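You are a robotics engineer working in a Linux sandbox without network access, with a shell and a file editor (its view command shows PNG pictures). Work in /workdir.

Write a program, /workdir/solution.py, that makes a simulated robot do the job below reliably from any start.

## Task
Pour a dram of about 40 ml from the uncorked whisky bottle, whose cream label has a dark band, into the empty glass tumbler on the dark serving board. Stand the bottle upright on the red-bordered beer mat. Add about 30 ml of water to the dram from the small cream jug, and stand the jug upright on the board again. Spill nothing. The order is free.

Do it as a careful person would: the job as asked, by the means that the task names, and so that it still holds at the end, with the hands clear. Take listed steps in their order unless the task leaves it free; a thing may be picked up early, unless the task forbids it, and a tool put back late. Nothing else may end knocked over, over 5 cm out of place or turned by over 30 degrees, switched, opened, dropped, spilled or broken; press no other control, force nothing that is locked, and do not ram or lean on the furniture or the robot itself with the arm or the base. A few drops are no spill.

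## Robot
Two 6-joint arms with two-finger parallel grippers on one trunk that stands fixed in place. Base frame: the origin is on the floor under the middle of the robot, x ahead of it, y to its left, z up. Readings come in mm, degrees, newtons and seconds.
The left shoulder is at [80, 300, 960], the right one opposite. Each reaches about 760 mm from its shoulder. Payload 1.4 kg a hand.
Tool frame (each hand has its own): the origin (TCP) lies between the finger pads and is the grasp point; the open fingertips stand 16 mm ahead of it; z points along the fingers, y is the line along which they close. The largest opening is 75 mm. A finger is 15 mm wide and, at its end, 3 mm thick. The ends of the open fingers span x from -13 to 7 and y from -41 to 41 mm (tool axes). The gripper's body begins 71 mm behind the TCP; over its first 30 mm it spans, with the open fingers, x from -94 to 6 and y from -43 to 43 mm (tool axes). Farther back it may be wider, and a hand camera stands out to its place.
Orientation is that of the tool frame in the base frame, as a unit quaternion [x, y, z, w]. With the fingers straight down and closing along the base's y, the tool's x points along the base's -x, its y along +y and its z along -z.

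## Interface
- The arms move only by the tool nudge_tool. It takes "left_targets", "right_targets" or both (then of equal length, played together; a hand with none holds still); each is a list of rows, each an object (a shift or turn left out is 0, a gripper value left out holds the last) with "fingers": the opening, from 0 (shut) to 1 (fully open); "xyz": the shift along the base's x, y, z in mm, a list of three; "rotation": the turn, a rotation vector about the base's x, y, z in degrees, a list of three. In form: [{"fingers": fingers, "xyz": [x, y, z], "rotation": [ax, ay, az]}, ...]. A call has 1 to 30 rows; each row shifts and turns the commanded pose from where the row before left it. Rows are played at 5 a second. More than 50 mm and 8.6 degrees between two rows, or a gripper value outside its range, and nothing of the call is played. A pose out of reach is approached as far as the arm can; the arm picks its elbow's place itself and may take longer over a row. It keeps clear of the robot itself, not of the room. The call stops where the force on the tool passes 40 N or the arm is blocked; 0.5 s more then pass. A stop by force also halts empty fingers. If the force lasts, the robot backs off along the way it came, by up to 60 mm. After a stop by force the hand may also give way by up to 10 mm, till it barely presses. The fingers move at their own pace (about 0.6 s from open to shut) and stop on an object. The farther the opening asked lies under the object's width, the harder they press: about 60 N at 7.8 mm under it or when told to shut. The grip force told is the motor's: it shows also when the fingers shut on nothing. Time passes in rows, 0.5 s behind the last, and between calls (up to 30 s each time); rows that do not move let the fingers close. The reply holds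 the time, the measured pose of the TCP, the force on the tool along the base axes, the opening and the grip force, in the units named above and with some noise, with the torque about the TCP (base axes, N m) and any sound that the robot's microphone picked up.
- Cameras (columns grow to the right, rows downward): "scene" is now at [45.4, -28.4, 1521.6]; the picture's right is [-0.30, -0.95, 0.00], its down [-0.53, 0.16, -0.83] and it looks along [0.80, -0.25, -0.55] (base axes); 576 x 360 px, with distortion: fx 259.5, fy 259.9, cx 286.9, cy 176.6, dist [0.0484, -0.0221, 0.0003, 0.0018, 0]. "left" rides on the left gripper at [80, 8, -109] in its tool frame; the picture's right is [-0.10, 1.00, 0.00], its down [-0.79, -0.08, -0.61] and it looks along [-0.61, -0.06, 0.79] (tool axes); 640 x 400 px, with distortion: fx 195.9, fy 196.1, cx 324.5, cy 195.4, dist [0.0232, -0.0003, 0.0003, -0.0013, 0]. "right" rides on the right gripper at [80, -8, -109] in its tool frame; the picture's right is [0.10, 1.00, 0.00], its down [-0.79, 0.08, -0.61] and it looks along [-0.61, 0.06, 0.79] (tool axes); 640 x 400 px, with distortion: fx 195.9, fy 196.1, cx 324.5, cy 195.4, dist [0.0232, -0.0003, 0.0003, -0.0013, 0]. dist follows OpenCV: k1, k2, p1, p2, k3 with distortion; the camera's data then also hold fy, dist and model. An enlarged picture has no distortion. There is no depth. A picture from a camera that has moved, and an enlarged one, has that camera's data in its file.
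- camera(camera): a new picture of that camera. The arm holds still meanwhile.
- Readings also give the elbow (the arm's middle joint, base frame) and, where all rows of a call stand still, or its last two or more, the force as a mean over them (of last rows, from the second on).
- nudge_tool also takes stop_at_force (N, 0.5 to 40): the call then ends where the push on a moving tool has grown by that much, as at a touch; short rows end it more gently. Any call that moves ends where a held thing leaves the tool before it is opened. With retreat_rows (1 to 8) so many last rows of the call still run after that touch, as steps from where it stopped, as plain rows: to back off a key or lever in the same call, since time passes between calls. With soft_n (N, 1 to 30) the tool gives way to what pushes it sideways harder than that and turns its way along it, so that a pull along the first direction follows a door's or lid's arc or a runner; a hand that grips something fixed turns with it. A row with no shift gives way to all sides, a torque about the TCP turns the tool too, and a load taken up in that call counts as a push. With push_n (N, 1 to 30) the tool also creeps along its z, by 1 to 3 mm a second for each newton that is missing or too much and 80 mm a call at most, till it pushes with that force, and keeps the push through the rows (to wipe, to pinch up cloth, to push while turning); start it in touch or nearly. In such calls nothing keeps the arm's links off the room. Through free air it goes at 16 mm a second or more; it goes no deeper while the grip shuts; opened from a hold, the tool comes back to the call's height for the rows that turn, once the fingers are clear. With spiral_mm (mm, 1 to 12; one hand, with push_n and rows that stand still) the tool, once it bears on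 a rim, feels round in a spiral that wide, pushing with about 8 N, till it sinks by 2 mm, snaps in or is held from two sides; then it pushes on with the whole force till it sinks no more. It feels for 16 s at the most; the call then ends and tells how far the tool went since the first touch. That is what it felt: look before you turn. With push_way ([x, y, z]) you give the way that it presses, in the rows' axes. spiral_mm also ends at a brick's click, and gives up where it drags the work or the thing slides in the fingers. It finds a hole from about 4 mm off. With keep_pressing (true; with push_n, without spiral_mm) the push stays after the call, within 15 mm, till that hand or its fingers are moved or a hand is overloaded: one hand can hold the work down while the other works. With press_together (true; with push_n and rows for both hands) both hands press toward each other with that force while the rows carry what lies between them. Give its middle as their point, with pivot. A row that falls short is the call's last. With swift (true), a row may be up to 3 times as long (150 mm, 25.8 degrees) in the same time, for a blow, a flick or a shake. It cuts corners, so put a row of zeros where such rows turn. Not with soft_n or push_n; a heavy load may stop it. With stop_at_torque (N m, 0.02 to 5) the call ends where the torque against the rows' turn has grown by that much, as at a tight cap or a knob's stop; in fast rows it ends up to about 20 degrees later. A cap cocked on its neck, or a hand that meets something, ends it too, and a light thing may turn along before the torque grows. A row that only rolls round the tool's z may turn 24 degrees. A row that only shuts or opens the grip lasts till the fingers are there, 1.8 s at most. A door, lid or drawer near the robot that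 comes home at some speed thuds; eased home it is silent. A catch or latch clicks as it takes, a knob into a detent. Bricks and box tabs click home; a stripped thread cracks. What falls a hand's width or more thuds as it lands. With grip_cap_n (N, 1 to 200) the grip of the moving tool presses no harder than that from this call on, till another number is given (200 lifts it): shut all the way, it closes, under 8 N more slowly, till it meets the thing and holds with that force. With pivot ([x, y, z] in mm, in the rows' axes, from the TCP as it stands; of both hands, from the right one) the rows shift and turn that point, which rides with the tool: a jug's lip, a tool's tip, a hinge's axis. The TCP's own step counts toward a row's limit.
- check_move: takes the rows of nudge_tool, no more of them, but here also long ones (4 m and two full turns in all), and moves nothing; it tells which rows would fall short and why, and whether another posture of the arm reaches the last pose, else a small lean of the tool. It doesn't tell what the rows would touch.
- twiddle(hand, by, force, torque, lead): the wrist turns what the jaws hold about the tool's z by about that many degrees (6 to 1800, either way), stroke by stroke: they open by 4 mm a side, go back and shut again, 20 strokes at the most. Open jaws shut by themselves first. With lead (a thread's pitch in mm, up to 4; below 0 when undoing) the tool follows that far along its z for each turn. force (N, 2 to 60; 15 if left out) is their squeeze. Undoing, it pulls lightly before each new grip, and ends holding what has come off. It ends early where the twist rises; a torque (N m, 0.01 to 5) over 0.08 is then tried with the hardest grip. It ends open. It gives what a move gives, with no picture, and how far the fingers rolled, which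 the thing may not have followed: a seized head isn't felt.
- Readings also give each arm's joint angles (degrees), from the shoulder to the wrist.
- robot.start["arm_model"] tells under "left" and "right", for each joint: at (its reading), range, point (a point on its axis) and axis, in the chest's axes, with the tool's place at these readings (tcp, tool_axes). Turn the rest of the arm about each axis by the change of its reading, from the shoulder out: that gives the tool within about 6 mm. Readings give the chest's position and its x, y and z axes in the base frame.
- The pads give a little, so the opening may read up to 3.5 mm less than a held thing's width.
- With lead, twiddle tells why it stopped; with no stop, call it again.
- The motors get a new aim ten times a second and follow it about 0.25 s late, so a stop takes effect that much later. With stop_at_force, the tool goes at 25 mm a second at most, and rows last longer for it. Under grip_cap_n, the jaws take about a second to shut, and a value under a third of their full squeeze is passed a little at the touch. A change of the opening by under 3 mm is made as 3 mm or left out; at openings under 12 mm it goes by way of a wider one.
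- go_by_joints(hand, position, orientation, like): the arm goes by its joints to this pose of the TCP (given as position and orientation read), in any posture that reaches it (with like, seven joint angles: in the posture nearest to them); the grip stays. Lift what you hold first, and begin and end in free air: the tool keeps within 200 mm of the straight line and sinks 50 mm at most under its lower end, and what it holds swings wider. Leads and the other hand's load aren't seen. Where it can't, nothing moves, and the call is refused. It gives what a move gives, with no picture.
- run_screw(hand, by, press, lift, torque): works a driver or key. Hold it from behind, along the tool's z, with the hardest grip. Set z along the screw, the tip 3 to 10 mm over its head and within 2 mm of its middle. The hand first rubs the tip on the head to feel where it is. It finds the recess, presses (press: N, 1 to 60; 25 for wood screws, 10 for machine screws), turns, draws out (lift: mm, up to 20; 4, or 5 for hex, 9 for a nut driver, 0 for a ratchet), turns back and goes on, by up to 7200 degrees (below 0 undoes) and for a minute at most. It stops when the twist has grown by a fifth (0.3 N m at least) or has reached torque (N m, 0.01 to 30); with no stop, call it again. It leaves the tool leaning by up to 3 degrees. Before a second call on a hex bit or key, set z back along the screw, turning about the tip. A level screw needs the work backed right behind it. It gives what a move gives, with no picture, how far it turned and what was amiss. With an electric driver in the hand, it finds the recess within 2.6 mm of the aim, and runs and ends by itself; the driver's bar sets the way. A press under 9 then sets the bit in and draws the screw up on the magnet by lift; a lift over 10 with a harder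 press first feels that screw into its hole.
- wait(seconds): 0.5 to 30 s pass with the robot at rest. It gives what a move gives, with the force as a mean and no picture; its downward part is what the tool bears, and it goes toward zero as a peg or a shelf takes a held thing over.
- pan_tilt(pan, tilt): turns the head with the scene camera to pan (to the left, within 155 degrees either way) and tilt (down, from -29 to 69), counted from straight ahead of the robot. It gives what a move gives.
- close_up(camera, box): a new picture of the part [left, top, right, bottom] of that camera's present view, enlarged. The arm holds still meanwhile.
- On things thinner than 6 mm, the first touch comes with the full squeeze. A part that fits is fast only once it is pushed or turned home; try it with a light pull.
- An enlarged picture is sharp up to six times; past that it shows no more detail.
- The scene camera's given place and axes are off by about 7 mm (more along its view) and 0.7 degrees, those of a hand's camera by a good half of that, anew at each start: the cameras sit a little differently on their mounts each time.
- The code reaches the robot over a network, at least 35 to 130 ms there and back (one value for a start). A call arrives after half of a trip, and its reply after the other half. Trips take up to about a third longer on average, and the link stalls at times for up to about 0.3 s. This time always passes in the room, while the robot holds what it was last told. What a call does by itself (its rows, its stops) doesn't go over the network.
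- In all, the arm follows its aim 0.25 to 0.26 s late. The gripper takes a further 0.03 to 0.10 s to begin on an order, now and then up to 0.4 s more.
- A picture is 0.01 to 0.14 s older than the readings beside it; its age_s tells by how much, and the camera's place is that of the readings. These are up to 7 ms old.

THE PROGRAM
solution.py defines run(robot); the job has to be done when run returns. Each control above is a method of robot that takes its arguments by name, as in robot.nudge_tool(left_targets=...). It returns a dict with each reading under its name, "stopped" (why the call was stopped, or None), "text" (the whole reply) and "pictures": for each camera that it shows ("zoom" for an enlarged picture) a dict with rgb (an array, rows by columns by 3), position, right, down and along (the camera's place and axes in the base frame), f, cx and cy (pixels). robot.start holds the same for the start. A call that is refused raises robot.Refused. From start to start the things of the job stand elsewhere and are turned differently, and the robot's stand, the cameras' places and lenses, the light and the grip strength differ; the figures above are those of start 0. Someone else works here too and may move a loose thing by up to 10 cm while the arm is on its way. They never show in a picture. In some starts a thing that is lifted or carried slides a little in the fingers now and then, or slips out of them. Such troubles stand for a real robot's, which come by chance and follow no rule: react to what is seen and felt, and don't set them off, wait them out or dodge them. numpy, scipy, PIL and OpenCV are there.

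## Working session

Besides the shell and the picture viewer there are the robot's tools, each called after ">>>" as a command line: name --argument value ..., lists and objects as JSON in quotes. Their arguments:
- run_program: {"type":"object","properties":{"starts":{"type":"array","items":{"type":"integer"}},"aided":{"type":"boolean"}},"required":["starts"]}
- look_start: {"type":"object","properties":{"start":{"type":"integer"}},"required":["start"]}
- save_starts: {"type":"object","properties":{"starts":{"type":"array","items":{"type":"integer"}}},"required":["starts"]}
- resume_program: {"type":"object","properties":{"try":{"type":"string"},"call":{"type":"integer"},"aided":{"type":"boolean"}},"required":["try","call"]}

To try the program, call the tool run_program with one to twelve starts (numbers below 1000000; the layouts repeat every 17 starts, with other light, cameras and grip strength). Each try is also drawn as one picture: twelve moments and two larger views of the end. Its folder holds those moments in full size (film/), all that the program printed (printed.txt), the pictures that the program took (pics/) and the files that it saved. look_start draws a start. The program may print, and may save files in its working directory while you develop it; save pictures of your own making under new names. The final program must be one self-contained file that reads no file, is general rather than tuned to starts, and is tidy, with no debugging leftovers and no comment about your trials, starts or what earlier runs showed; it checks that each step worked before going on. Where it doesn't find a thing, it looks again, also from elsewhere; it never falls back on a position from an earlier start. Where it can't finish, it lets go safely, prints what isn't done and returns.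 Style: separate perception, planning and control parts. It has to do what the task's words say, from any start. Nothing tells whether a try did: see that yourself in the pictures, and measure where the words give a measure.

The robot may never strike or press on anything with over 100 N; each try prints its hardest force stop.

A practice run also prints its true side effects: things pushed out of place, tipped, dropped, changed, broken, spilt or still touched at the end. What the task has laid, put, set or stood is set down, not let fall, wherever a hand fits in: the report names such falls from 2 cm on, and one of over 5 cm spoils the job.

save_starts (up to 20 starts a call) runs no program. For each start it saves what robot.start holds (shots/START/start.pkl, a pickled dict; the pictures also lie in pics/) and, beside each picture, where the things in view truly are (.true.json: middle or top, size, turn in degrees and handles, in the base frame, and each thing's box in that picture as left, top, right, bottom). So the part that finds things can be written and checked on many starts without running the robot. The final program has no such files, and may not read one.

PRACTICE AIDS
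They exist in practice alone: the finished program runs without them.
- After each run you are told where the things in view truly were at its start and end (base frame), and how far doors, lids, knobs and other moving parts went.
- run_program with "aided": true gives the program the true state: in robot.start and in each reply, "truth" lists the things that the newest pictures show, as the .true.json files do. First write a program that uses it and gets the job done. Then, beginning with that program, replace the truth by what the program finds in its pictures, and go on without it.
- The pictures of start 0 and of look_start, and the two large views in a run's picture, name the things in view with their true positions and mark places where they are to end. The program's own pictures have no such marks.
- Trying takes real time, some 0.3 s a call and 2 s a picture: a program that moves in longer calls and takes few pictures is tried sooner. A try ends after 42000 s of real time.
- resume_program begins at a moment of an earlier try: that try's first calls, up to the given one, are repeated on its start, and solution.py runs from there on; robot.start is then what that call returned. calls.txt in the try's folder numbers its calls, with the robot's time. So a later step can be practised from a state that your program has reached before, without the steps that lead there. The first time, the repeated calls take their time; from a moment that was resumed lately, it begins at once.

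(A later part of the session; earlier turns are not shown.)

```bash
cd /workdir; cat src/d_eyes.py src/d2_gauge.py; cat mk.sh dev/debug.py dev/lay.py dev/v.py dev/z.py dev/pl.py
```

```text
# ======================================================================================
# Perception: looking
# ======================================================================================

PICTURE_TIME = 0.15      # seconds


def corners_of(name, at, margin=15.0):
    """Points round a thing, to frame it in a picture."""
    kind = KINDS[name]
    around = compass(np.arange(0, 360, 45.0)) * (kind.radius + margin)
    points = np.vstack([around - margin * UP, around + (kind.height + margin) * UP])
    if name == "jug":
        points = np.vstack([points, (-70 - margin, 0, 60)])
    return carry(at, points)


class Eyes:
    """Takes the pictures and keeps the world up to date with them."""

    def __init__(self, robot, world):
        self.robot, self.world = robot, world
        self.lenses = {name: View.of(p) for name, p in robot.start["pictures"].items()}
        self.scene_camera = None
        for side, hand in world.hands.items():
            hand.mount = self._find_mount(hand, self.lenses[side])

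    @staticmethod
    def _find_mount(hand, lens):
        """Where a hand's camera sits, from how it sees the open fingers."""
        mount = inverse(hand.pose) @ lens.camera
        view, fingers = View(lens.rgb, mount, lens.focal, lens.centre, lens.dist), finger_outline()

        def score(steps, width):
            fits = view.match(fingers, pose(steps), 2 * width).mean(1)
            return fits - 0.004 * ((steps / 3.5) ** 2).sum(1)

        return shifted(mount, -climb(score, (3.5, 3.5, 3.5)))

    def camera_pose(self, camera):
        hand = self.world.hands.get(camera)
        return hand.pose @ hand.mount if hand else self.scene_camera

    def pixels(self, camera, points):
        return self.lenses[camera].pixels(carry(inverse(self.camera_pose(camera)), points))

    def faces(self, camera, point):
        pixel = self.pixels(camera, point)
        return bool(np.all((pixel > 10) & (pixel < self.lenses[camera].size - 10)))

    def look(self, camera, points=None, box=None):
        """A new view: the camera's whole picture, or one enlarged to the points or the box."""
        if points is not None:
            size = self.lenses[camera].size
            pixels = np.clip(self.pixels(camera, points), 0, size)
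            half = size / 2 * np.clip((np.ptp(pixels, axis=0) / size).max(), 1 / 6, 1)
            middle = np.clip((pixels.min(0) + pixels.max(0)) / 2, half, size - half)
            box = np.r_[middle - half, middle + half] if half[0] < 0.4 * size[0] else None
        if box is None:
            reply = self.robot.camera(camera=camera)
        else:
            reply = self.robot.close_up(camera=camera, box=box.tolist())
        view = View.of(reply["pictures"][camera if box is None else "zoom"])
        view.camera = self.camera_pose(camera)
        self.world.time += PICTURE_TIME
        view.screens = partial(self.world.obstacles, "furniture", camera)
        hand = self.world.hands.get(camera)
        for block in gripper_blocks(hand.opening) if hand else ():
            hull = cv2.convexHull(view.project(carry(hand.pose, block)).astype(np.int32))
            cv2.fillConvexPoly(view.free, hull, 0)
        return view

    def aim_head(self, pan, tilt):
        """Turn the head, and level its camera by the room's straight edges."""
        self.robot.pan_tilt(pan=pan, tilt=tilt)
        view = View.of(self.robot.camera(camera="scene")["pictures"]["scene"])
        spin = turn(square_up(view, 0.0, (1.25, 1.25, 15))[0])
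        self.world.room_yaw = -yaw_of(spin)
        axes = turn(self.world.room_yaw * UP) @ spin @ axes_of(view.camera)
        self.scene_camera = pose(view.eye, axes)

    def panorama(self, camera):
        """The counter within reach, from four enlarged pictures."""
        size = self.lenses[camera].size
        area = [(x, y, COUNTER_Z) for x in (420, 850) for y in (-500, 420)]
        area += [(x, 330, COUNTER_Z + 290) for x in (450, 800)]
        pixels = np.clip(self.pixels(camera, area), 0, size)
        low, high = pixels.min(0), pixels.max(0)
        tile = size * 0.53 * ((high - low) / size).max()
        starts = [low + (high - tile - low) * (i, j) for i in (0, 1) for j in (0, 1)]
        tiles = [self.look(camera, box=np.r_[start, start + tile])
                 for start in np.clip(starts, 0, size - tile)]
        view = stitch(tiles)
        view.screens = tiles[0].screens
        return view

    def survey(self):
        """Find anew everything that is not in a hand; the hands must be out of the view."""
        view, things = self.panorama("scene"), self.world.things
        things.clear()
        self._seek(view, "board", grid_on(pose(), (500, 780), (-400, 100), COUNTER_Z))
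        board = fit([view], "board", self.world.pose_of("board"), (9, 5, 9, 0, 0, 0.7), 0).pose
        raised = (COUNTER_Z - place_of(board)[2]) * UP
        view.camera = self.scene_camera = shifted(self.scene_camera, raised)
        things["board"] = shifted(board, raised)
        self.seek_missing(view)

    def seek_missing(self, view):
        board, x, y = self.world.pose_of("board"), BOARD_SIZE[0] / 2, BOARD_SIZE[1] / 2
        on_board = grid_on(board, (10 - x, x - 9), (10 - y, y - 9), BOARD_Z)
        on_counter = grid_on(board, (-x - 45, x + 40), (y + 25, y + 450), COUNTER_Z)
        for name, areas in (("jug", (on_board, on_counter)), ("bottle", (on_counter, on_board)),
                            ("jar", (on_board,)), ("tumbler", (on_board, on_counter)),
                            ("dasher", (on_board,)), ("mat", (on_counter,))):
            for places in areas:
                if not self.world.knows(name):
                    self._seek(view, name, places)

    def _seek(self, view, name, places):
        kind = KINDS[name]
        if name not in ("board", "mat"):
            others = Obstacles(posts=self.world.obstacles().posts)
            places = places[others.distance(places) > kind.radius - 6]
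        if name == "jug":
            body = np.vstack([ring(22, z, step=18)[:, :3] for z in (20, 45, 70)])
            light = sample(view.rgb.mean(2), view.project(places[:, None] + body))
            light = np.percentile(light, 20, axis=1)
            places = places[light > 0.6 * light.max()]
        found = search(view, name, places, np.add(kind.yaws, self.world.room_yaw))
        if found.score > kind.least_score and found.share > 0.25:
            self.world.things[name] = found.pose

    def locate(self, side):
        """Find where a hand truly is: its turn by the room's edges, its place by the things."""
        hand, view = self.world.hands[side], self.look(side)
        hand.doubt(0.5)
        span = 1.25 * np.ceil(2.5 * hand.camera_spread()[3:].max())
        spin, information = square_up(view, self.world.room_yaw, (span,) * 3)
        information = information @ inverse(np.eye(3) + 0.15 ** 2 * information)
        hand.correct(np.r_[0, 0, 0, spin], np.kron(np.diag([0, 1]), information))

        view.camera = self.camera_pose(side)
        spread = 1.3 * hand.camera_spread()
        marks = []
        for name, at in self.world.things.items():
            outline = shown_outline(view, name, at)[0][::2]
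            marks.append(np.hstack([carry(at, outline[:, :3]), outline[:, 3:] @ axes_of(at).T]))
        marks, found = np.vstack(marks), np.zeros(6)
        if len(marks) < 60:
            return
        for part in (1.0, 0.25):
            def score(steps, width):
                poses = nudged(pose(), found + steps, view.eye)
                fits = view.match(marks, poses, 0.5 * width * part * spread[:3].max()).mean(1)
                return fits - 0.001 * (((found + steps) / spread) ** 2).sum(1)

            found = found + climb(score, spread * part, rounds=10)
        if score(np.zeros((1, 6)), 0.0)[0] > 0.15:
            hand.correct(-found, np.diag([1.0, 1.0, 1.0, 10.0, 10.0, 10.0]))

    def _views_of(self, name, cameras):
        at = self.world.pose_of(name)
        middle = carry(at, KINDS[name].height / 2 * UP)
        return [self.look(c, corners_of(name, at)) for c in cameras if self.faces(c, middle)]

    def confirm(self, name, *cameras):
        """See that a standing thing is still in its place, and refine that place."""
        kind = KINDS[name]
        spread = (4, 4, 0, 0, 0, 4 if len(kind.yaws) > 1 else 0)
        found = fit(self._views_of(name, cameras), name, self.world.pose_of(name), spread)
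        if found.score < kind.least_score:
            raise Trouble(f"the {name} is not seen where it stood")
        self.world.things[name] = found.pose

    def track(self, side):
        """See how the thing in a hand lies in it."""
        hand = self.world.hands[side]
        self.locate(side)
        views = self._views_of(hand.held, ("scene", "left", "right"))
        found = max((fit(views, hand.held, hand.pose @ hand.grip, spread)
                     for spread in ((4, 4, 4, 2, 2, 2), (9, 9, 12, 6, 6, 6))),
                    key=lambda f: f.score - length(gap(hand.pose @ hand.grip, f.pose)) / 400)
        if found.score < KINDS[hand.held].least_score:
            raise Trouble(f"the {hand.held} is not seen in the hand")
        hand.grip = inverse(hand.pose) @ found.pose


# ======================================================================================
# Perception: how much is in the tumbler
# ======================================================================================

class Gauge:
    """Reads the level through the tumbler's wall, with a hand's camera that holds still.

    A calm surface meets the near wall in a light line. A stirred one is measured by how far
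    up the far wall the picture has changed since it was last calm.
    """

    STEP = 0.25
    HEIGHTS = np.arange(4, 56, STEP)
    RADII = np.interp(HEIGHTS, *np.transpose(TUMBLER_INSIDE)[::-1])
    VOLUMES = (HEIGHTS - TUMBLER_INSIDE[0][1]) * np.pi * RADII * TUMBLER_INSIDE[0][0] / 1000

    def __init__(self, eyes, side):
        self.eyes, self.side = eyes, side
        tumbler = eyes.world.pose_of("tumbler")
        self.frame = corners_of("tumbler", shifted(tumbler, 15 * UP), 30)
        view = eyes.look(side, self.frame)
        self.tumbler = fit([view], "tumbler", tumbler, (2, 2, 0, 0, 0, 0)).pose
        self.outline = outline_in(view, "tumbler", self.tumbler)
        self.clearness = view.match(self.outline, self.tumbler, 1.0).mean()
        near = bearing(view.eye - place_of(self.tumbler))
        axis = place_of(self.tumbler) + self.HEIGHTS[:, None, None] * UP
        self.walls = [view.project(axis + np.multiply.outer(self.RADII, compass(around)))
                      for around in (near + np.arange(-50, 51), near + np.arange(130, 231))]
        self.calm_wall, self.calm_volume, self.history = None, 0.0, []

    def _unrolled(self):
        """The shades along the near and the far wall in a new picture, a row for each height."""
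        view = self.eyes.look(self.side, self.frame)
        if view.match(self.outline, self.tumbler, 1.0).mean() < 0.45 * self.clearness:
            raise Trouble("the tumbler is not seen where it stood")
        shade = np.log(view.rgb.astype(np.float32) + 14)
        return [cv2.GaussianBlur(sample(shade, wall), (0, 0), 2.5, sigmaY=1.2)
                for wall in self.walls]

    def _line(self, near):
        """The volume by the surface's line on the near wall; 0 if there is no such line."""
        edge = np.percentile(np.gradient(near[..., 1], self.STEP, axis=0), 35, axis=1)
        edge[self.VOLUMES < 5] = 0
        return self.VOLUMES[edge.argmax()] if edge.max() > 0.12 else 0.0

    def _change(self, far):
        """The volume by the top of what has changed on the far wall."""
        change = cv2.GaussianBlur(far - self.calm_wall, (0, 0), 1.5)
        above = self.HEIGHTS > 44
        change = length(change - np.median(change[above], axis=0))
        changed = change > max(0.1, 3 * np.median(change[above]))
        lowest = np.searchsorted(self.VOLUMES, self.calm_volume - 14)
        gain = np.cumsum(changed[lowest:].mean(1) - 0.45)
        return self.VOLUMES[lowest + gain.argmax()] if gain.max() > 1 else None

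    def calm(self):
        """Wait till the level stands, and give the volume."""
        volumes = []
        for _ in range(10):
            self.eyes.world.read(self.eyes.robot.wait(seconds=0.6))
            near, far = self._unrolled()
            volumes.append(self._line(near))
            if len(volumes) >= 3 and np.ptp(volumes[-3:]) < 1:
                self.calm_wall, self.calm_volume, self.history = far, volumes[-1], []
                return self.calm_volume
        raise Trouble("the level in the tumbler cannot be read")

    def filling(self):
        """The volume now and its growth in ml a second; the growth is None before any flow."""
        near, far = self._unrolled()
        time, line, top = self.eyes.world.time, self._line(near), self._change(far)
        if line > self.calm_volume + 1 and (top is None or abs(top - line) < 8):
            top = line
        if top is None:
            self.calm_wall, self.history = 0.8 * self.calm_wall + 0.2 * far, []
            return self.calm_volume, None
        self.history.append((time, max(top, self.calm_volume)))
        times, volumes = np.transpose([(t - time, v) for t, v in self.history if t > time - 5])
        spread = times - times.mean()
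        growth = max(spread @ volumes / (spread @ spread + 3), 0.0)
        return np.median(volumes - growth * times), growth


#!/bin/bash
cd /workdir; cat src/*.py > solution.py; [ "$1" = final ] || cat dev/debug.py >> solution.py; python3 -c "import solution"


# ---- development wrapper ----
import pickle as _pk, time as _tm, traceback as _tb
np.set_printoptions(precision=1,suppress=True,linewidth=200)
_LOG=[]; _TXT=[]; _ST={'n':0,'pic':0,'t':0,'stack':[],'truth':{}}
def say(*a,loud=False):
    s=f"{_ST['n']:3d} {_ST['t']:6.1f} "+' '.join(f'{x:.2f}' if isinstance(x,(float,np.floating)) else str(x) for x in a); _TXT.append(s)
    if loud: print(s)
class _Proxy:
    def __init__(s,r): s._r=r; s.start=r.start; s.Refused=r.Refused
    def __getattr__(s,name):
        f=getattr(s._r,name)
        def g(**k):
            r=f(**k); _ST['n']+=1; _ST['t']=r.get('time_s',_ST['t']); _ST['pic']+=len(r.get('pictures') or {})
            for t in r.get('truth') or []:
                if 'centre' in t and (t['name']!='whisky bottle' or t['size'][2]==274): _ST['truth'][t['name']]=t
            if r.get('stopped'): say('STOPPED',r['stopped'],loud=True)
            snd=[l for l in r.get('text','').split('\n') if 'sound' in l.lower() or 'heard' in l.lower()]
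            if snd: say('SOUND',snd,loud=True)
            return r
        return g
def _wrap(owner,name,after=None,before=None):
    f=owner[name] if isinstance(owner,dict) else getattr(owner,name)
    def g(*a,**k):
        _ST['stack'].append(name); t=_tm.process_time(); b=before(*a,**k) if before else None
        try: r=f(*a,**k)
        except Trouble as e:
            if not hasattr(e,'said'): e.said=1; say('TROUBLE','/'.join(_ST['stack']),e,loud=True)
            raise
        finally: _ST['stack'].pop()
        _ST['dt']=_tm.process_time()-t
        if after: after(r,b,*a,**k)
        return r
    if isinstance(owner,dict): owner[name]=g
    else: setattr(owner,name,g)
def _p(P): return f"{place_of(P)} y{yaw_of(P):.0f} l{lean_of(P):.1f}"
def _h(P): return f"{place_of(P)} h{bearing(P[:3,2]):.0f} p{-np.degrees(np.arcsin(P[2,2])):.0f}"
def _things(w): return dict(w.things,**{h.held:h.pose@h.grip for h in w.hands.values() if h.held})
def _a(r,b,s,camera,*a,**k):
    r._log=dict(n=_ST['n'],pic=_ST['pic'],t=_ST['t'],tag='/'.join(_ST['stack']),cam=camera,camera=r.camera,focal=r.focal,centre=r.centre,dist=r.dist,things=_things(s.world),truth=dict(_ST['truth']),world=_pk.dumps({'yaw':s.world.room_yaw,'things':s.world.things,'hands':{k:{a:b for a,b in vars(h).items() if a!='chain'} for k,h in s.world.hands.items()}}))
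    _LOG.append(r._log)
_wrap(Eyes,'look',_a)
def _a(r,b,s,side):
    h=s.world.hands[side]; _LOG[-1]['camera']=s.camera_pose(side); say('locate',side,gap(b,h.pose),'err',h.error,'w/',h.held,'dt',_ST['dt'])
_wrap(Eyes,'locate',_a,lambda s,side:s.world.hands[side].pose)
def _a(r,b,views,name,guess,*a,**k):
    if 'search' in _ST['stack'] or 'survey' in _ST['stack']: return
    for v in views:
        if hasattr(v,'_log'): v._log['things'][name]=r.pose
    per=[(v._log['cam'][0],round(float(v.match(o,r.pose).mean()),2) if len(o) else 0,round(float(sh),2)) for v in views for o,sh in [shown_outline(v,name,r.pose)]]
    say('fit',name,gap(guess,r.pose),'score',r.score,per,'dt',_ST['dt'])
_wrap(globals(),'fit',_a)
_wrap(globals(),'search',lambda r,b,v,name,*a,**k:say('search',name,_p(r.pose),r.score,r.share,'dt',_ST['dt']))
def _a(r,b,s,*a,**k):
    for l in _LOG[b:]: l['things']=_things(s.world); l['camera']=s.scene_camera if l['cam']=='scene' else l['camera']
_wrap(Eyes,'survey',_a,lambda *a,**k:len(_LOG))
_wrap(globals(),'plan_take',lambda r,b,*a,**k:say('take',r.side,_h(r.at@inverse(r.grip)),'d %.0f'%-bearing(inverse(r.grip)[:3,2]),'' if r.move_to is None else 'MOVE '+_p(r.move_to),'dt',_ST['dt']))
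_wrap(globals(),'plan_pour',lambda r,b,*a,**k:say('pour',r.heading,r.skew,r.raised+r.heights[::4],'dt',_ST['dt']))
_wrap(globals(),'plan_watch',lambda r,b,*a,**k:say('watch',_h(r),'dt',_ST['dt']))
_wrap(globals(),'plan_stand',lambda r,b,*a,**k:say('stand',_p(r),'dt',_ST['dt']))
_wrap(globals(),'plan_route',lambda r,b,w,side,g:say('route',side,*[place_of(p).round() for p in r],'dt',_ST['dt']))
_wrap(Arm,'follow',lambda r,b,s,poses,**k:say('  follow',s.side,len(poses),place_of(poses[-1]),'miss',gap(poses[-1],s.hand.pose),'bias',s.bias,'w',s.hand.weight,'o',s.hand.opening))
_wrap(globals(),'plan_fetch',lambda r,b,*a,**k:say('fetch',r and (r.side,_p(r.move_to)),'dt',_ST['dt']))
_wrap(Gauge,'__init__')
_wrap(Gauge,'_line',lambda r,b,*a,**k:_ST.update(line=r))
_wrap(Gauge,'_change',lambda r,b,*a,**k:_ST.update(top=r))
_wrap(Gauge,'calm',lambda r,b,*a,**k:say('calm',r))
_wrap(Gauge,'filling',lambda r,b,*a,**k:r[1] is None or say('fill line',_ST['line'],'top',_ST['top'],'->',*r))
_wrap(Dispenser,'_tilt_to',lambda r,b,s,t,*a,**k:say('tilt',t,'is',lean_of(s.arm.hand.pose@s.arm.hand.grip)))
for _c,_ns in((Eyes,'confirm track'),(Arm,'grip set_down release settle travel'),(Job,'look_round pick_up pour put_away stand give_up')):
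    for _n in _ns.split(): _wrap(_c,_n,None,(lambda n:lambda *a,**k:say('>',n))(_n) if _c is Job or _n in('grip','set_down','release') else None)
_run=run
def run(robot):
    try: _run(_Proxy(robot))
    except Trouble: pass
    except Exception: print(_tb.format_exc()[-500:])
    finally:
        _pk.dump(_LOG,open('log2.pkl','wb')); open('trace.txt','w').write('\n'.join(_TXT)+'\n')
from tools import *
T="""675,17/563,-149/685,162/562,-262,68/596,-264,-95
584,121/596,-145/709,111/553,-254,-97/615,-278,-97
628,171/543,-18/505,265/567,-167,-97/616,-151,-84
652,-26/646,-162/703,138/532,-298,-136/588,-301,-97
569,83/555,-79/539,203/543,-207,-129/592,-200,-89
702,117/614,-23/563,214/594,-151,-90/659,-167,-90
528,196/692,26/707,222/587,-137,44/643,-122,-86
505,135/572,8/645,279/538,-122,-86/604,-134,-86
578,39/615,-113/761,103/573,-269,-140/627,-266,-96
690,216/595,20/554,282/607,-116,-83/673,-125,-83
532,109/679,-30/641,142/563,-63,-72/610,-177,-86
526,186/573,15/640,211/550,-95,-85/616,-106,-85
648,144/694,-18/715,293/621,-174,-88/686,-161,-85
616,15/556,-112/631,142/544,-253,-98/601,-264,-94
608,134/570,-17/604,261/653,-189,5/629,-154,-87
600,0/585,-150/640,120/540,-278,85/600,-285,-93
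620,130/620,-20/600,250/590,-170,70/630,-140,-86"""
IDS=[0,1,2,3,4,5,6,9,10,11,12,13,14,15,16,7,8]
def world(i):
    b,t,m,j,B=[[float(x) for x in p.split(',')] for p in T.split('\n')[IDS.index(i)].split('/')]
    r={'chest position':[0,0,960]}
    for s,g in(('left',1),('right',-1)):
        P=hand_pose((300,360*g,1080),-20*g,55); r[s+'_position']=place_of(P); r[s+'_orientation']=Rotation.from_matrix(axes_of(P)).as_quat(); r[s+'_opening']=75
    w=World(r); Bd=standing((*B[:2],903),B[2]+90); w.room_yaw=B[2]+90
    for s,g in(('left',1),('right',-1)): w.hands[s].mount=pose((80,8*g,-109),turn(turn_of(np.array([[-.1*g,1,0],[-.79,-.08*g,-.61],[-.61,-.06*g,.79]]).T)))
    w.things=dict(board=Bd,bottle=standing((*b,903)),tumbler=standing((*t,931)),mat=standing((*m,903)),jug=standing(np.r_[j[:2],931]+16*compass(j[2]+180),j[2]+180),jar=standing(carry(Bd,(-50,-127,28))),dasher=standing(carry(Bd,(50,63,28))))
    return w
def put(h,P): h.joints=h.joints_for(P)
out=[]
def tr(w,h,P): plan_route(w,h.side,P); put(h,P)
def handle(w,v,t):
        G=t.grip; g=t.at@inverse(G)
        h=w.hands[t.side]; o=w.hands['left' if t.side=='right' else 'right']; home=w.things[v.name]
        out.append(f"{v.name[0]}{t.side[0]} h{bearing(g[:3,2]):.0f} p{-np.degrees(np.arcsin(g[2,2])):.0f} d{wrap(yaw_of(g@G)-bearing(g[:3,2])):.0f} c{hold_costs(w,h,v.name,t.at[None],G[None])[0,0]:.1f}")
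        up=LOW_LIFT if t.move_to is not None else LIFT
        tr(w,h,backed_off(g,85)); put(h,shifted(g,up*UP)); del w.things[v.name]; h.held=v.name; h.grip=G; h.opening=65
        if t.move_to is None:
            c,p=best_pour(w,h,v,G,w.things['tumbler']); W=plan_watch(w,o,h,p); tr(w,o,W)
            tr(w,h,shifted(p.pose(w.things['tumbler'],v.first_tilt),10*UP)@inverse(G))
            s=plan_stand(w,h,stands_at(carry(w.things['mat'],2*UP),-100) if v is WHISKY else np.vstack([home[None],board_stands(w)]))
            e=place_of(W@o.mount)-place_of(w.things['tumbler']); out[-1]+=f" pour{p.heading:.0f}/{p.skew}+{p.raised} c{c:.2f} w{bearing(e):.0f},{length(e):.0f}"
            if v is WHISKY: out[-1]=f"b{c:.1f}"
        else: s=t.move_to; out[-1]+=f" MOVE {gap(t.at,s)[[0,1,5]].round().astype(int)}"
        tr(w,h,shifted(s,up*UP)@inverse(G)); h.held=None; h.opening=75; w.things[v.name]=s; put(h,backed_off(s@inverse(G),85)); tr(w,h,park_pose(h)); tr(w,o,park_pose(o))
def sim(w,verb=True):
    out.clear(); home=place_of(w.things['tumbler'])
    for v in(WHISKY,WATER):
      for k in range(6):
        t=plan_fetch(w,v)
        if t: handle(w,GLASS,t); continue
        t=plan_take(w,v,True); handle(w,v,t)
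        if t.move_to is None: break
    if length(home-place_of(w.things['tumbler']))>LEEWAY: handle(w,GLASS,cheapest([best_shift(w,home)],'back'))
    return out
if __name__=='__main__':
    import traceback
    for i in [int(a) for a in sys.argv[1:]] or IDS:
        try: print(i,*sim(world(i)),sep=' | ')
        except Trouble as e: print(i,*out,e,[f.lineno for f in traceback.extract_tb(e.__traceback__)])
from tools import *
def load2(run):
    run=sorted(glob.glob('/workdir/runs/'+run))[-1]
    L=pickle.load(open(run+'/log2.pkl','rb'))
    files=sorted((f for f in glob.glob(run+'/pics/*.png') if '/000_' not in f),key=lambda f:int(os.path.basename(f).split('_')[0]))
    for l in L: l['file']=files[l['pic']-1] if l['pic']<=len(files) else None
    return L
def view(l): return View(cv2.imread(l['file'])[...,::-1].copy(),l['camera'],l['focal'],l['centre'],l['dist'])
def getworld(l):
    d=pickle.loads(l['world']); w=World.__new__(World); w.room_yaw=d['yaw']; w.things=d['things']; w.hands={}
    for k,h in d['hands'].items():
        H=Hand.__new__(Hand); vars(H).update(h); H.chain=Chain((60,300 if k=='left' else -300,960)); w.hands[k]=H
    return w
if __name__=='__main__':
    L=load2(sys.argv[1]); pats=sys.argv[4:]; raw='raw' in pats
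    def ok(l,p):
        if '-' in p: a,b=p.split('-'); return int(a)<=l['n']<=int(b)
        return p==str(l['n']) if p.isdigit() else l['tag'].endswith(p)
    sel=[l for l in L if any(ok(l,p) for p in pats)]
    mont([draw(view(l),{} if raw else l['things'],gamma=.75) for l in sel],'m1.png',int(sys.argv[2]),float(sys.argv[3]),[f"{l['n']} {l['cam']} {l['tag'][-30:]}" for l in sel])
from v import *
# z.py run cols scale n...   upright crops round the tumbler
def crop(l,size=(300,420),span=150,zc=65,gamma=.75):
    v=view(l); T=l['things']['tumbler']; c=carry(T,zc*UP); a=unit(c-v.eye); r=unit(np.cross(a,UP)); d=np.cross(a,r)
    k=span/size[1]; u,w=np.meshgrid((np.arange(size[0])-size[0]/2)*k,(np.arange(size[1])-size[1]/2)*k)
    P=c+u[...,None]*r+w[...,None]*d
    im=cv2.remap(v.rgb,v.project(P).astype(np.float32),None,cv2.INTER_CUBIC)
    return ((im[...,::-1]/255.)**gamma*255).astype(np.uint8)
if __name__=='__main__':
    L=load2(sys.argv[1]); cols=int(sys.argv[2]); W,H,span,zc=[int(x) for x in sys.argv[3].split(',')]
    def ok(l,p):
        if '-' in p: a,b=p.split('-'); return int(a)<=l['n']<=int(b)
        return p==str(l['n'])
    sel=[l for l in L if any(ok(l,p) for p in sys.argv[4:])]
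    mont([crop(l,(W,H),span,zc) for l in sel],'m1.png',cols,1,[f"{l['n']} {l['t']:.1f}" for l in sel])
# pl.py runglob... : plots of gauge traces
import sys,glob,re,numpy as np,cv2
from mont import mont
ims=[];labs=[]
for run in sorted(sum((glob.glob('/workdir/runs/'+a) for a in sys.argv[1:]),[])):
    segs=[]
    for l in open(run+'/trace.txt'):
        w=l.split()
        if w[2:4]==['>','pour']: segs.append([])
        if segs and w[2] in('fill','calm','tilt'): segs[-1].append(w)
    for S in segs:
        F=[w for w in S if w[2]=='fill']
        if not F: continue
        t1=float(S[-1][1]); t0=float(F[0][1])-4; W,H=470,260; im=np.full((H,W,3),255,np.uint8); k=W/(t1-t0)
        X=lambda t:int((float(t)-t0)*k); Y=lambda v:int(H-10-float(v)*3)
        for v in range(0,81,10): cv2.line(im,(0,Y(v)),(W,Y(v)),(150,150,150) if v in(40,70) else (225,225,225))
        for t in np.arange(t0,t1,5): cv2.line(im,(X(t),H-8),(X(t),H),(0,0,0))
        tm=max(float(w[3]) for w in S if w[2]=='tilt')
        for w in S:
            x=X(w[1])
            if w[2]=='calm': cv2.circle(im,(x,Y(w[3])),5,(0,0,0),2)
            if w[2]=='tilt': cv2.drawMarker(im,(x,Y(75+4*(float(w[5])-tm))),(0,150,255),0,5)
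            if w[2]=='fill':
                cv2.circle(im,(x,Y(w[4])),2,(255,0,0),-1); cv2.circle(im,(x,Y(w[8])),1,(0,0,255),-1)
                if w[6]!='None': cv2.circle(im,(x,Y(w[6])),2,(0,170,0),-1)
        ims.append(im); labs.append(run[14:]+f' max{tm:.0f} '+','.join(w[3][:-3] for w in S if w[2]=='calm'))
for im,l in zip(ims,labs): cv2.putText(im,l,(3,14),0,.5,(0,0,0),1,cv2.LINE_AA); im[:,-1]=0; im[-1]=0
mont(ims,'m2.png',min(4,len(ims)),1,['']*len(ims))
```

```bash
cd /workdir/runs/017_start4; grep -n "> pour" trace.txt; awk '/> pour/{c++} c==2' trace.txt | grep -v "fill line" | cut -c1-190 | sed -n 1,110p
```

```text
34: 29   36.3 > pour
272:266  224.2 > pour
266  224.2 > pour
266  224.2 pour 102.00 -16 [51.5 39.6 30.8 24.6 21.5 18.2 14.9] dt 0.01
266  224.2 watch [ 412.3   41.3 1062.4] h-42 p22 dt 0.42
266  224.2 route left [ 412.   41. 1062.] [ 412.   41. 1062.] dt 0.14
267  229.3   follow left 12 [ 382.   124.5 1066.1] miss [-1.9 -2.7  1.1 -0.4 -0.2 -0.2] bias [ 0.1 -0.2  0.5 -0.2 -0.1  0.1] w 0.00 o 75.10
268  229.3 locate left [-2.2 -0.4  0.7  0.6 -0.2  0.2] err [ 0.7  0.3  0.4 -0.9 -1.7  1.   1.4  0.7 -0.   0.1] w/ None dt 0.26
270  229.3 fit tumbler [1.7 0.2 0.  0.  0.  0. ] score 0.43 [('l', 0.39, 1.0), ('s', 0.47, 1.0)] dt 0.16
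271  232.2   follow left 6 [ 412.3   41.3 1062.4] miss [-0.1 -0.1 -0.8  0.1  0.3 -0.1] bias [ 0.2 -0.1  0.4 -0.1 -0.3 -0. ] w 0.00 o 75.10
272  232.2 locate left [ 0.8 -1.1 -2.6  0.1  0.  -0.1] err [ 0.7  0.6  0.3 -0.9 -1.8  1.1  1.5  0.1 -2.2  0.1] w/ None dt 0.25
274  232.2 fit tumbler [-1.2  0.1  0.   0.   0.   0. ] score 0.49 [('l', 0.42, 1.0), ('s', 0.57, 1.0)] dt 0.16
274  232.2 route right [ 560. -135. 1085.] [ 560. -135. 1085.] dt 0.16
275  234.7   follow right 3 [ 559.7 -188.4 1063.2] miss [-0.5 -1.3  4.9  0.  -1.3 -0.2] bias [-0.  -0.7  0.6 -1.1 -0.   0.1] w 3.37 o 61.80
276  234.7 locate left [ 0.1 -0.4 -0.6  0.  -0.   0. ] err [ 0.7  0.6  0.3 -0.9 -1.8  1.1  1.4 -0.2 -2.6  0.1] w/ None dt 0.24
278  234.7 fit tumbler [-0.2  0.   0.   0.   0.   0. ] score 0.45 [('l', 0.34, 1.0), ('s', 0.57, 1.0)] dt 0.17
279  239.0   follow right 13 [ 559.9 -135.5 1084.8] miss [-1.2 -0.2 -0.8  0.   0.6 -0.1] bias [-0.  -0.5  0.3 -0.5  0.1  0.2] w 3.37 o 61.80
280  239.0 locate left [-0.2 -0.5 -0.1 -0.1  0.  -0.1] err [ 0.7  0.6  0.2 -1.  -1.9  1.1  1.4 -0.4 -2.7  0.1] w/ None dt 0.26
282  239.0 fit tumbler [-0.1  0.   0.   0.   0.   0. ] score 0.45 [('l', 0.33, 1.0), ('s', 0.58, 1.0)] dt 0.16
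283  239.0 fit tumbler [-4.2  4.2  0.   0.   0.   0. ] score 0.45 [('l', 0.45, 1.0)] dt 0.09
289  243.7 calm 41.38
290  243.7 locate right [-1.3 -1.5  3.6 -0.3 -0.1 -0.1] err [ 0.2  0.4 -0.5  4.  -1.5 -3.1 17.7  1.  -2.4  0.1] w/ jug dt 0.17
293  243.7 fit jug [-0.6  0.3 -5.2  1.4  0.5  0.1] score 0.32 [('s', 0.54, 0.26), ('l', 0.51, 0.58), ('r', 0.1, 0.75)] dt 0.24
293  243.7 fit jug [-2.7 -0.9 -1.5 -2.5 -2.6 -6.9] score 0.36 [('s', 0.55, 0.28), ('l', 0.31, 0.61), ('r', 0.34, 0.77)] dt 0.23
294  247.4   follow right 7 [ 561.  -137.9 1076.1] miss [-0.4  1.   0.2 -0.2 -0.1  0.2] bias [ 0.1 -0.5  0.2 -0.5 -0.1  0.1] w 3.37 o 61.80
300  251.2 calm 41.38
302  252.6   follow right 1 [ 561.  -137.8 1074.9] miss [ 0.1  0.9  1.6  0.1 -0.3  0.4] bias [ 0.2 -0.5  0.1 -0.5  0.1 -0.1] w 3.37 o 61.80
302  252.6 tilt 31.20 is 31.16
304  253.9   follow right 1 [ 561.  -137.6 1073.7] miss [-0.7 -1.5 -3.8 -0.1  0.8  0. ] bias [-0.  -0.3  0.1 -0.1  0.3 -0.2] w 3.37 o 61.80
304  253.9 tilt 32.40 is 32.37
306  255.3   follow right 1 [ 561.  -137.5 1072.5] miss [ 1.9  0.2 -0.4  0.2 -0.3 -0.2] bias [-0.1 -0.2  0.2 -0.6  0.3 -0. ] w 3.37 o 61.80
306  255.3 tilt 33.60 is 33.46
308  256.7   follow right 1 [ 560.9 -137.3 1071.3] miss [-1.5  0.1  1.7 -0.2  0.  -0.1] bias [ 0.1 -0.4  0.  -0.2  0.   0.1] w 3.37 o 61.80
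308  256.7 tilt 34.80 is 34.98
310  258.0   follow right 1 [ 560.9 -137.1 1070.1] miss [ 1.2  0.1 -0.7  0.1 -0.3  0.2] bias [ 0.  -0.4  0.4 -0.7  0.1 -0.1] w 3.37 o 61.80
310  258.0 tilt 36.00 is 36.01
312  259.3   follow right 1 [ 560.8 -136.9 1069.1] miss [-1.7 -0.1 -1.1 -0.   0.3 -0.2] bias [ 0.1 -0.6  0.7 -0.7  0.   0.1] w 3.37 o 61.80
312  259.3 tilt 37.20 is 37.19
314  260.7   follow right 1 [ 560.8 -136.7 1068.2] miss [-0.2 -1.4  0.6  0.3  0.1  0. ] bias [-0.1 -0.6  0.6 -0.5  0.4  0.1] w 3.37 o 61.80
314  260.7 tilt 38.40 is 38.10
316  260.7 locate right [-0.5 -0.8  0.6  0.2  0.2  0. ] err [ 0.1  0.3 -0.4  4.1 -1.3 -3.1 17.8  0.4 -1.9  0.1] w/ jug dt 0.16
319  260.7 fit jug [ 0.6  0.3 -0.6 -0.1 -0.1  0.2] score 0.37 [('s', 0.59, 0.26), ('l', 0.29, 0.55), ('r', 0.35, 0.79)] dt 0.26
319  260.7 fit jug [ 0.7  0.3 -0.6 -0.1 -0.2  0.2] score 0.37 [('s', 0.59, 0.26), ('l', 0.29, 0.55), ('r', 0.35, 0.79)] dt 0.24
320  263.1   follow right 1 [ 560.3 -136.8 1068.1] miss [-0.   0.4  0.5 -0.   0.   0.1] bias [-0.1 -0.6  0.4 -0.3  0.4  0. ] w 3.37 o 61.80
320  263.1 tilt 39.60 is 39.59
322  264.4   follow right 1 [ 560.3 -136.5 1067.4] miss [ 0.8  0.4  0.5 -0.1 -0.2 -0. ] bias [-0.1 -0.4  0.3 -0.4  0.3  0. ] w 3.37 o 61.80
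322  264.4 tilt 40.80 is 40.92
324  265.8   follow right 1 [ 560.2 -136.2 1066.8] miss [-0.5  0.2 -2.5 -0.3  0.3  0.3] bias [-0.  -0.3  0.5 -0.3  0.3 -0.2] w 3.37 o 61.80
324  265.8 tilt 42.00 is 42.21
326  267.1   follow right 1 [ 560.1 -135.9 1066.3] miss [-0.6 -0.5  0.3 -0.1  0.1 -0.2] bias [ 0.  -0.2  0.3 -0.   0.1 -0.1] w 3.37 o 61.80
326  267.1 tilt 43.20 is 43.28
328  268.4   follow right 1 [ 560.1 -135.6 1065.9] miss [ 1.5  0.6  1.7  0.4 -0.5  0.2] bias [-0.1 -0.3  0.3 -0.5  0.5 -0.1] w 3.37 o 61.80
328  268.4 tilt 44.40 is 44.07
330  269.7   follow right 1 [ 560.  -135.2 1065.4] miss [-0.1  0.5  2.1  0.2 -0.4 -0.2] bias [-0.  -0.5  0.4 -0.7  0.3  0. ] w 3.37 o 61.80
330  269.7 tilt 45.60 is 45.49
332  271.0   follow right 1 [ 559.9 -134.8 1065.1] miss [ 0.1 -0.4  0.2  0.1  0.2 -0.3] bias [-0.1 -0.3  0.  -0.4  0.4  0.2] w 3.37 o 61.80
332  271.0 tilt 46.80 is 46.64
334  271.0 locate right [ 0.5 -0.5  0.5  0.   0.1  0.1] err [ 0.1  0.3 -0.4  4.2 -1.2 -3.2 18.5  0.2 -1.3  0.1] w/ jug dt 0.12
337  271.0 fit jug [-0.4  0.4 -0.5 -0.1  0.9 -0.1] score 0.38 [('s', 0.68, 0.22), ('l', 0.28, 0.5), ('r', 0.35, 0.79)] dt 0.25
337  271.0 fit jug [-0.6  0.2 -0.2 -0.4  1.6  0.4] score 0.38 [('s', 0.72, 0.22), ('l', 0.28, 0.49), ('r', 0.34, 0.78)] dt 0.21
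338  273.8   follow right 3 [ 559.4 -135.4 1065.4] miss [ 0.6 -0.5 -7.2 -0.7  0.9  0.1] bias [-0.1  0.2  0.1 -0.2  0.2  0. ] w 3.37 o 61.80
339  275.2   follow right 2 [ 559.4 -135.4 1065.4] miss [ 0.9  0.5  3.   0.1 -0.7  0.1] bias [-0.   0.   0.1 -0.6  0.1 -0.1] w 3.37 o 61.80
340  276.6   follow right 2 [ 559.4 -135.4 1065.4] miss [-0.9  0.2  1.8  0.2 -0.2  0. ] bias [-0.  -0.2  0.2 -0.6  0.2 -0. ] w 3.37 o 61.80
341  277.8   follow right 1 [ 559.3 -135.  1065.1] miss [-1.  -0.5  1.7  0.   0.1  0.3] bias [-0.1 -0.3  0.1 -0.2  0.4 -0.2] w 3.37 o 61.80
341  277.8 tilt 48.00 is 47.94
343  279.1   follow right 1 [ 559.2 -134.6 1064.9] miss [ 3.1  1.4  1.9  0.2 -0.6 -0. ] bias [-0.1 -0.  -0.4 -0.5  0.3 -0.2] w 3.37 o 61.80
343  279.1 tilt 49.20 is 49.17
346  280.6   follow right 1 [ 559.2 -134.3 1064.9] miss [-1.7 -0.4 -6.5 -0.6  0.8 -0.2] bias [ 0.   0.1  0.2 -0.5  0.  -0.1] w 3.37 o 61.80
346  280.6 tilt 49.92 is 50.31
350  282.1   follow right 1 [ 559.1 -134.1 1064.9] miss [-1.1  0.2  3.6  0.2  0.1 -0.1] bias [ 0.1  0.1 -0.5  0.2  0.1  0. ] w 3.37 o 61.80
350  282.1 tilt 50.64 is 50.40
354  283.7   follow right 1 [ 559.  -133.8 1065. ] miss [ 0.7  0.3 -4.2 -0.1  0.1  0.2] bias [ 0.   0.1  0.2 -0.5  0.2 -0.1] w 3.37 o 61.80
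354  283.7 tilt 51.36 is 51.41
358  285.3   follow right 1 [ 559.  -133.6 1065.1] miss [-0.7 -0.8  3.2  0.  -0.1  0. ] bias [-0.  -0.  -0.1 -0.1  0.2 -0.1] w 3.37 o 61.80
358  285.3 tilt 52.08 is 52.08
362  286.9   follow right 1 [ 558.9 -133.3 1065.3] miss [ 1.1  0.4  2.4  0.3 -0.5  0.2] bias [-0.1 -0.2  0.  -0.5  0.4 -0.3] w 3.37 o 61.80
362  286.9 tilt 52.80 is 52.63
366  288.4   follow right 1 [ 558.9 -133.  1065.4] miss [-1.  -0.3  0.8 -0.  -0.1 -0.1] bias [-0.  -0.5  0.2 -0.6  0.3 -0.3] w 3.37 o 61.80
366  288.4 tilt 53.52 is 53.55
370  290.0   follow right 1 [ 558.8 -132.7 1065.6] miss [ 0.6 -0.6  1.6 -0.1  0.1 -0.2] bias [-0.1 -0.1 -0.6  0.1  0.2 -0.2] w 3.37 o 61.80
370  290.0 tilt 54.24 is 54.33
374  291.6   follow right 1 [ 558.8 -132.4 1065.7] miss [ 1.2  0.8 -3.2  0.2  0.1  0.1] bias [-0.1  0.  -0.3 -0.4  0.4 -0.2] w 3.37 o 61.80
374  291.6 tilt 54.96 is 54.76
378  293.1   follow right 1 [ 558.7 -132.1 1065.9] miss [-0.9 -0.2 -3.4 -0.1  0.4 -0.1] bias [-0.1 -0.   0.2 -0.6  0.3  0. ] w 3.37 o 61.80
378  293.1 tilt 55.68 is 55.67
382  294.7   follow right 1 [ 558.6 -131.8 1066. ] miss [-1.1  0.1 -0.2 -0.3  0.3  0.3] bias [-0.  -0.1  0.2 -0.3  0.4 -0.2] w 3.37 o 61.80
382  294.7 tilt 56.40 is 56.61
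386  296.2   follow right 1 [ 558.6 -131.5 1066.1] miss [ 0.8  1.   2.6  0.1 -0.7  0. ] bias [ 0.1 -0.2  0.3 -0.7  0.2 -0.2] w 3.37 o 61.80
386  296.2 tilt 57.12 is 57.15
393  298.4   follow right 2 [ 559.1 -134.3 1067.9] miss [ 1.6  0.   1.  -0.1 -0.3 -0.4] bias [ 0.1 -0.  -0.1 -0.8 -0.1 -0.1] w 3.37 o 61.80
393  298.4 tilt 50.12 is 50.25
399  302.2 calm 68.55
400  305.1   follow right 9 [ 560.1 -139.  1084.9] miss [ 1.6 -0.2  1.6  0.3 -0.3  0. ] bias [ 0.   0.1 -0.3 -1.   0.1 -0.1] w 3.37 o 61.80
400  305.1 tilt 30 is 29.82
400  305.1 > put_away
400  305.1 stand [ 557.1 -200.5  931. ] y48 l0.0 dt 0.06
400  305.1 > stand
400  305.1 route right [ 555. -203. 1061.] [ 555. -203. 1061.] dt 0.16
401  309.7   follow right 17 [ 554.6 -203.5 1061.1] miss [-1.7  0.2 -1.3  0.1  0.3  0.1] bias [-0.  -0.1 -0.  -0.8  0.1 -0. ] w 3.37 o 61.80
402  309.7 locate right [ 0.7  4.9 -3.   0.1 -0.2  0.5] err [ 0.2  0.2 -0.3  3.9 -0.9 -3.3 19.6  2.9 -5.   0.1] w/ jug dt 0.18
405  309.7 fit jug [ 1.7 -3.4  1.1  2.  -4.1  3. ] score 0.38 [('s', 0.59, 0.31), ('l', 0.46, 0.74), ('r', 0.21, 0.71)] dt 0.26
405  309.7 fit jug [ 2.3 -4.   1.5 -1.1 -5.6  0.3] score 0.35 [('s', 0.56, 0.34), ('l', 0.49, 0.72), ('r', 0.13, 0.73)] dt 0.23
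405  309.7 > set_down
406  314.1   follow right 11 [ 558.  -197.7 1008.1] miss [-0.4 -0.   2.4  0.1 -0.5  0.2] bias [-0.  -0.5  0.3 -1.2  0.3 -0.1] w 3.37 o 61.80
407  315.5   follow right 2 [ 558.  -197.7 1008.1] miss [-1.5 -0.6 -1.7  0.1  0.5 -0.3] bias [-0.  -0.5  0.4 -0.9  0.2  0.2] w 3.37 o 61.80
408  316.9   follow right 2 [ 558.  -197.7 1008.1] miss [ 0.9  0.   2.3 -0.1 -0.4  0.1] bias [ 0.  -0.5  0.2 -1.   0.1  0. ] w 3.37 o 61.80
409  318.3   follow right 2 [ 558.  -197.7 1008.1] miss [-1.2  0.4 -1.4  0.1  0.2 -0. ] bias [ 0.  -0.5  0.5 -1.   0.2  0.2] w 3.37 o 61.80
410  319.7   follow right 2 [ 558.  -197.7 1008.1] miss [-1.   0.1 -1.2 -0.3  0.3  0.2] bias [ 0.  -0.5  0.5 -0.7  0.2 -0. ] w 3.37 o 61.80
411  321.1   follow right 2 [ 558.  -197.7 1008.1] miss [ 2.5  1.   3.9  0.2 -0.7 -0. ] bias [ 0.  -0.5  0.1 -1.   0.1  0.1] w 3.37 o 61.80
412  322.9   follow right 6 [ 558.  -197.7 1000.1] miss [-0.1  1.   1.5  0.  -0.1  0.2] bias [ 0.  -0.5  0.1 -1.   0.1  0.1] w 3.37 o 61.80
413  325.5   follow right 8 [ 558.  -197.7  998.6] miss [ 0.7 -1.   1.2 -0.2 -0.5  0.1] bias [ 0.  -0.4  0.2 -0.5 -0.   0.1] w 0.00 o 61.80
413  325.5 > release
```

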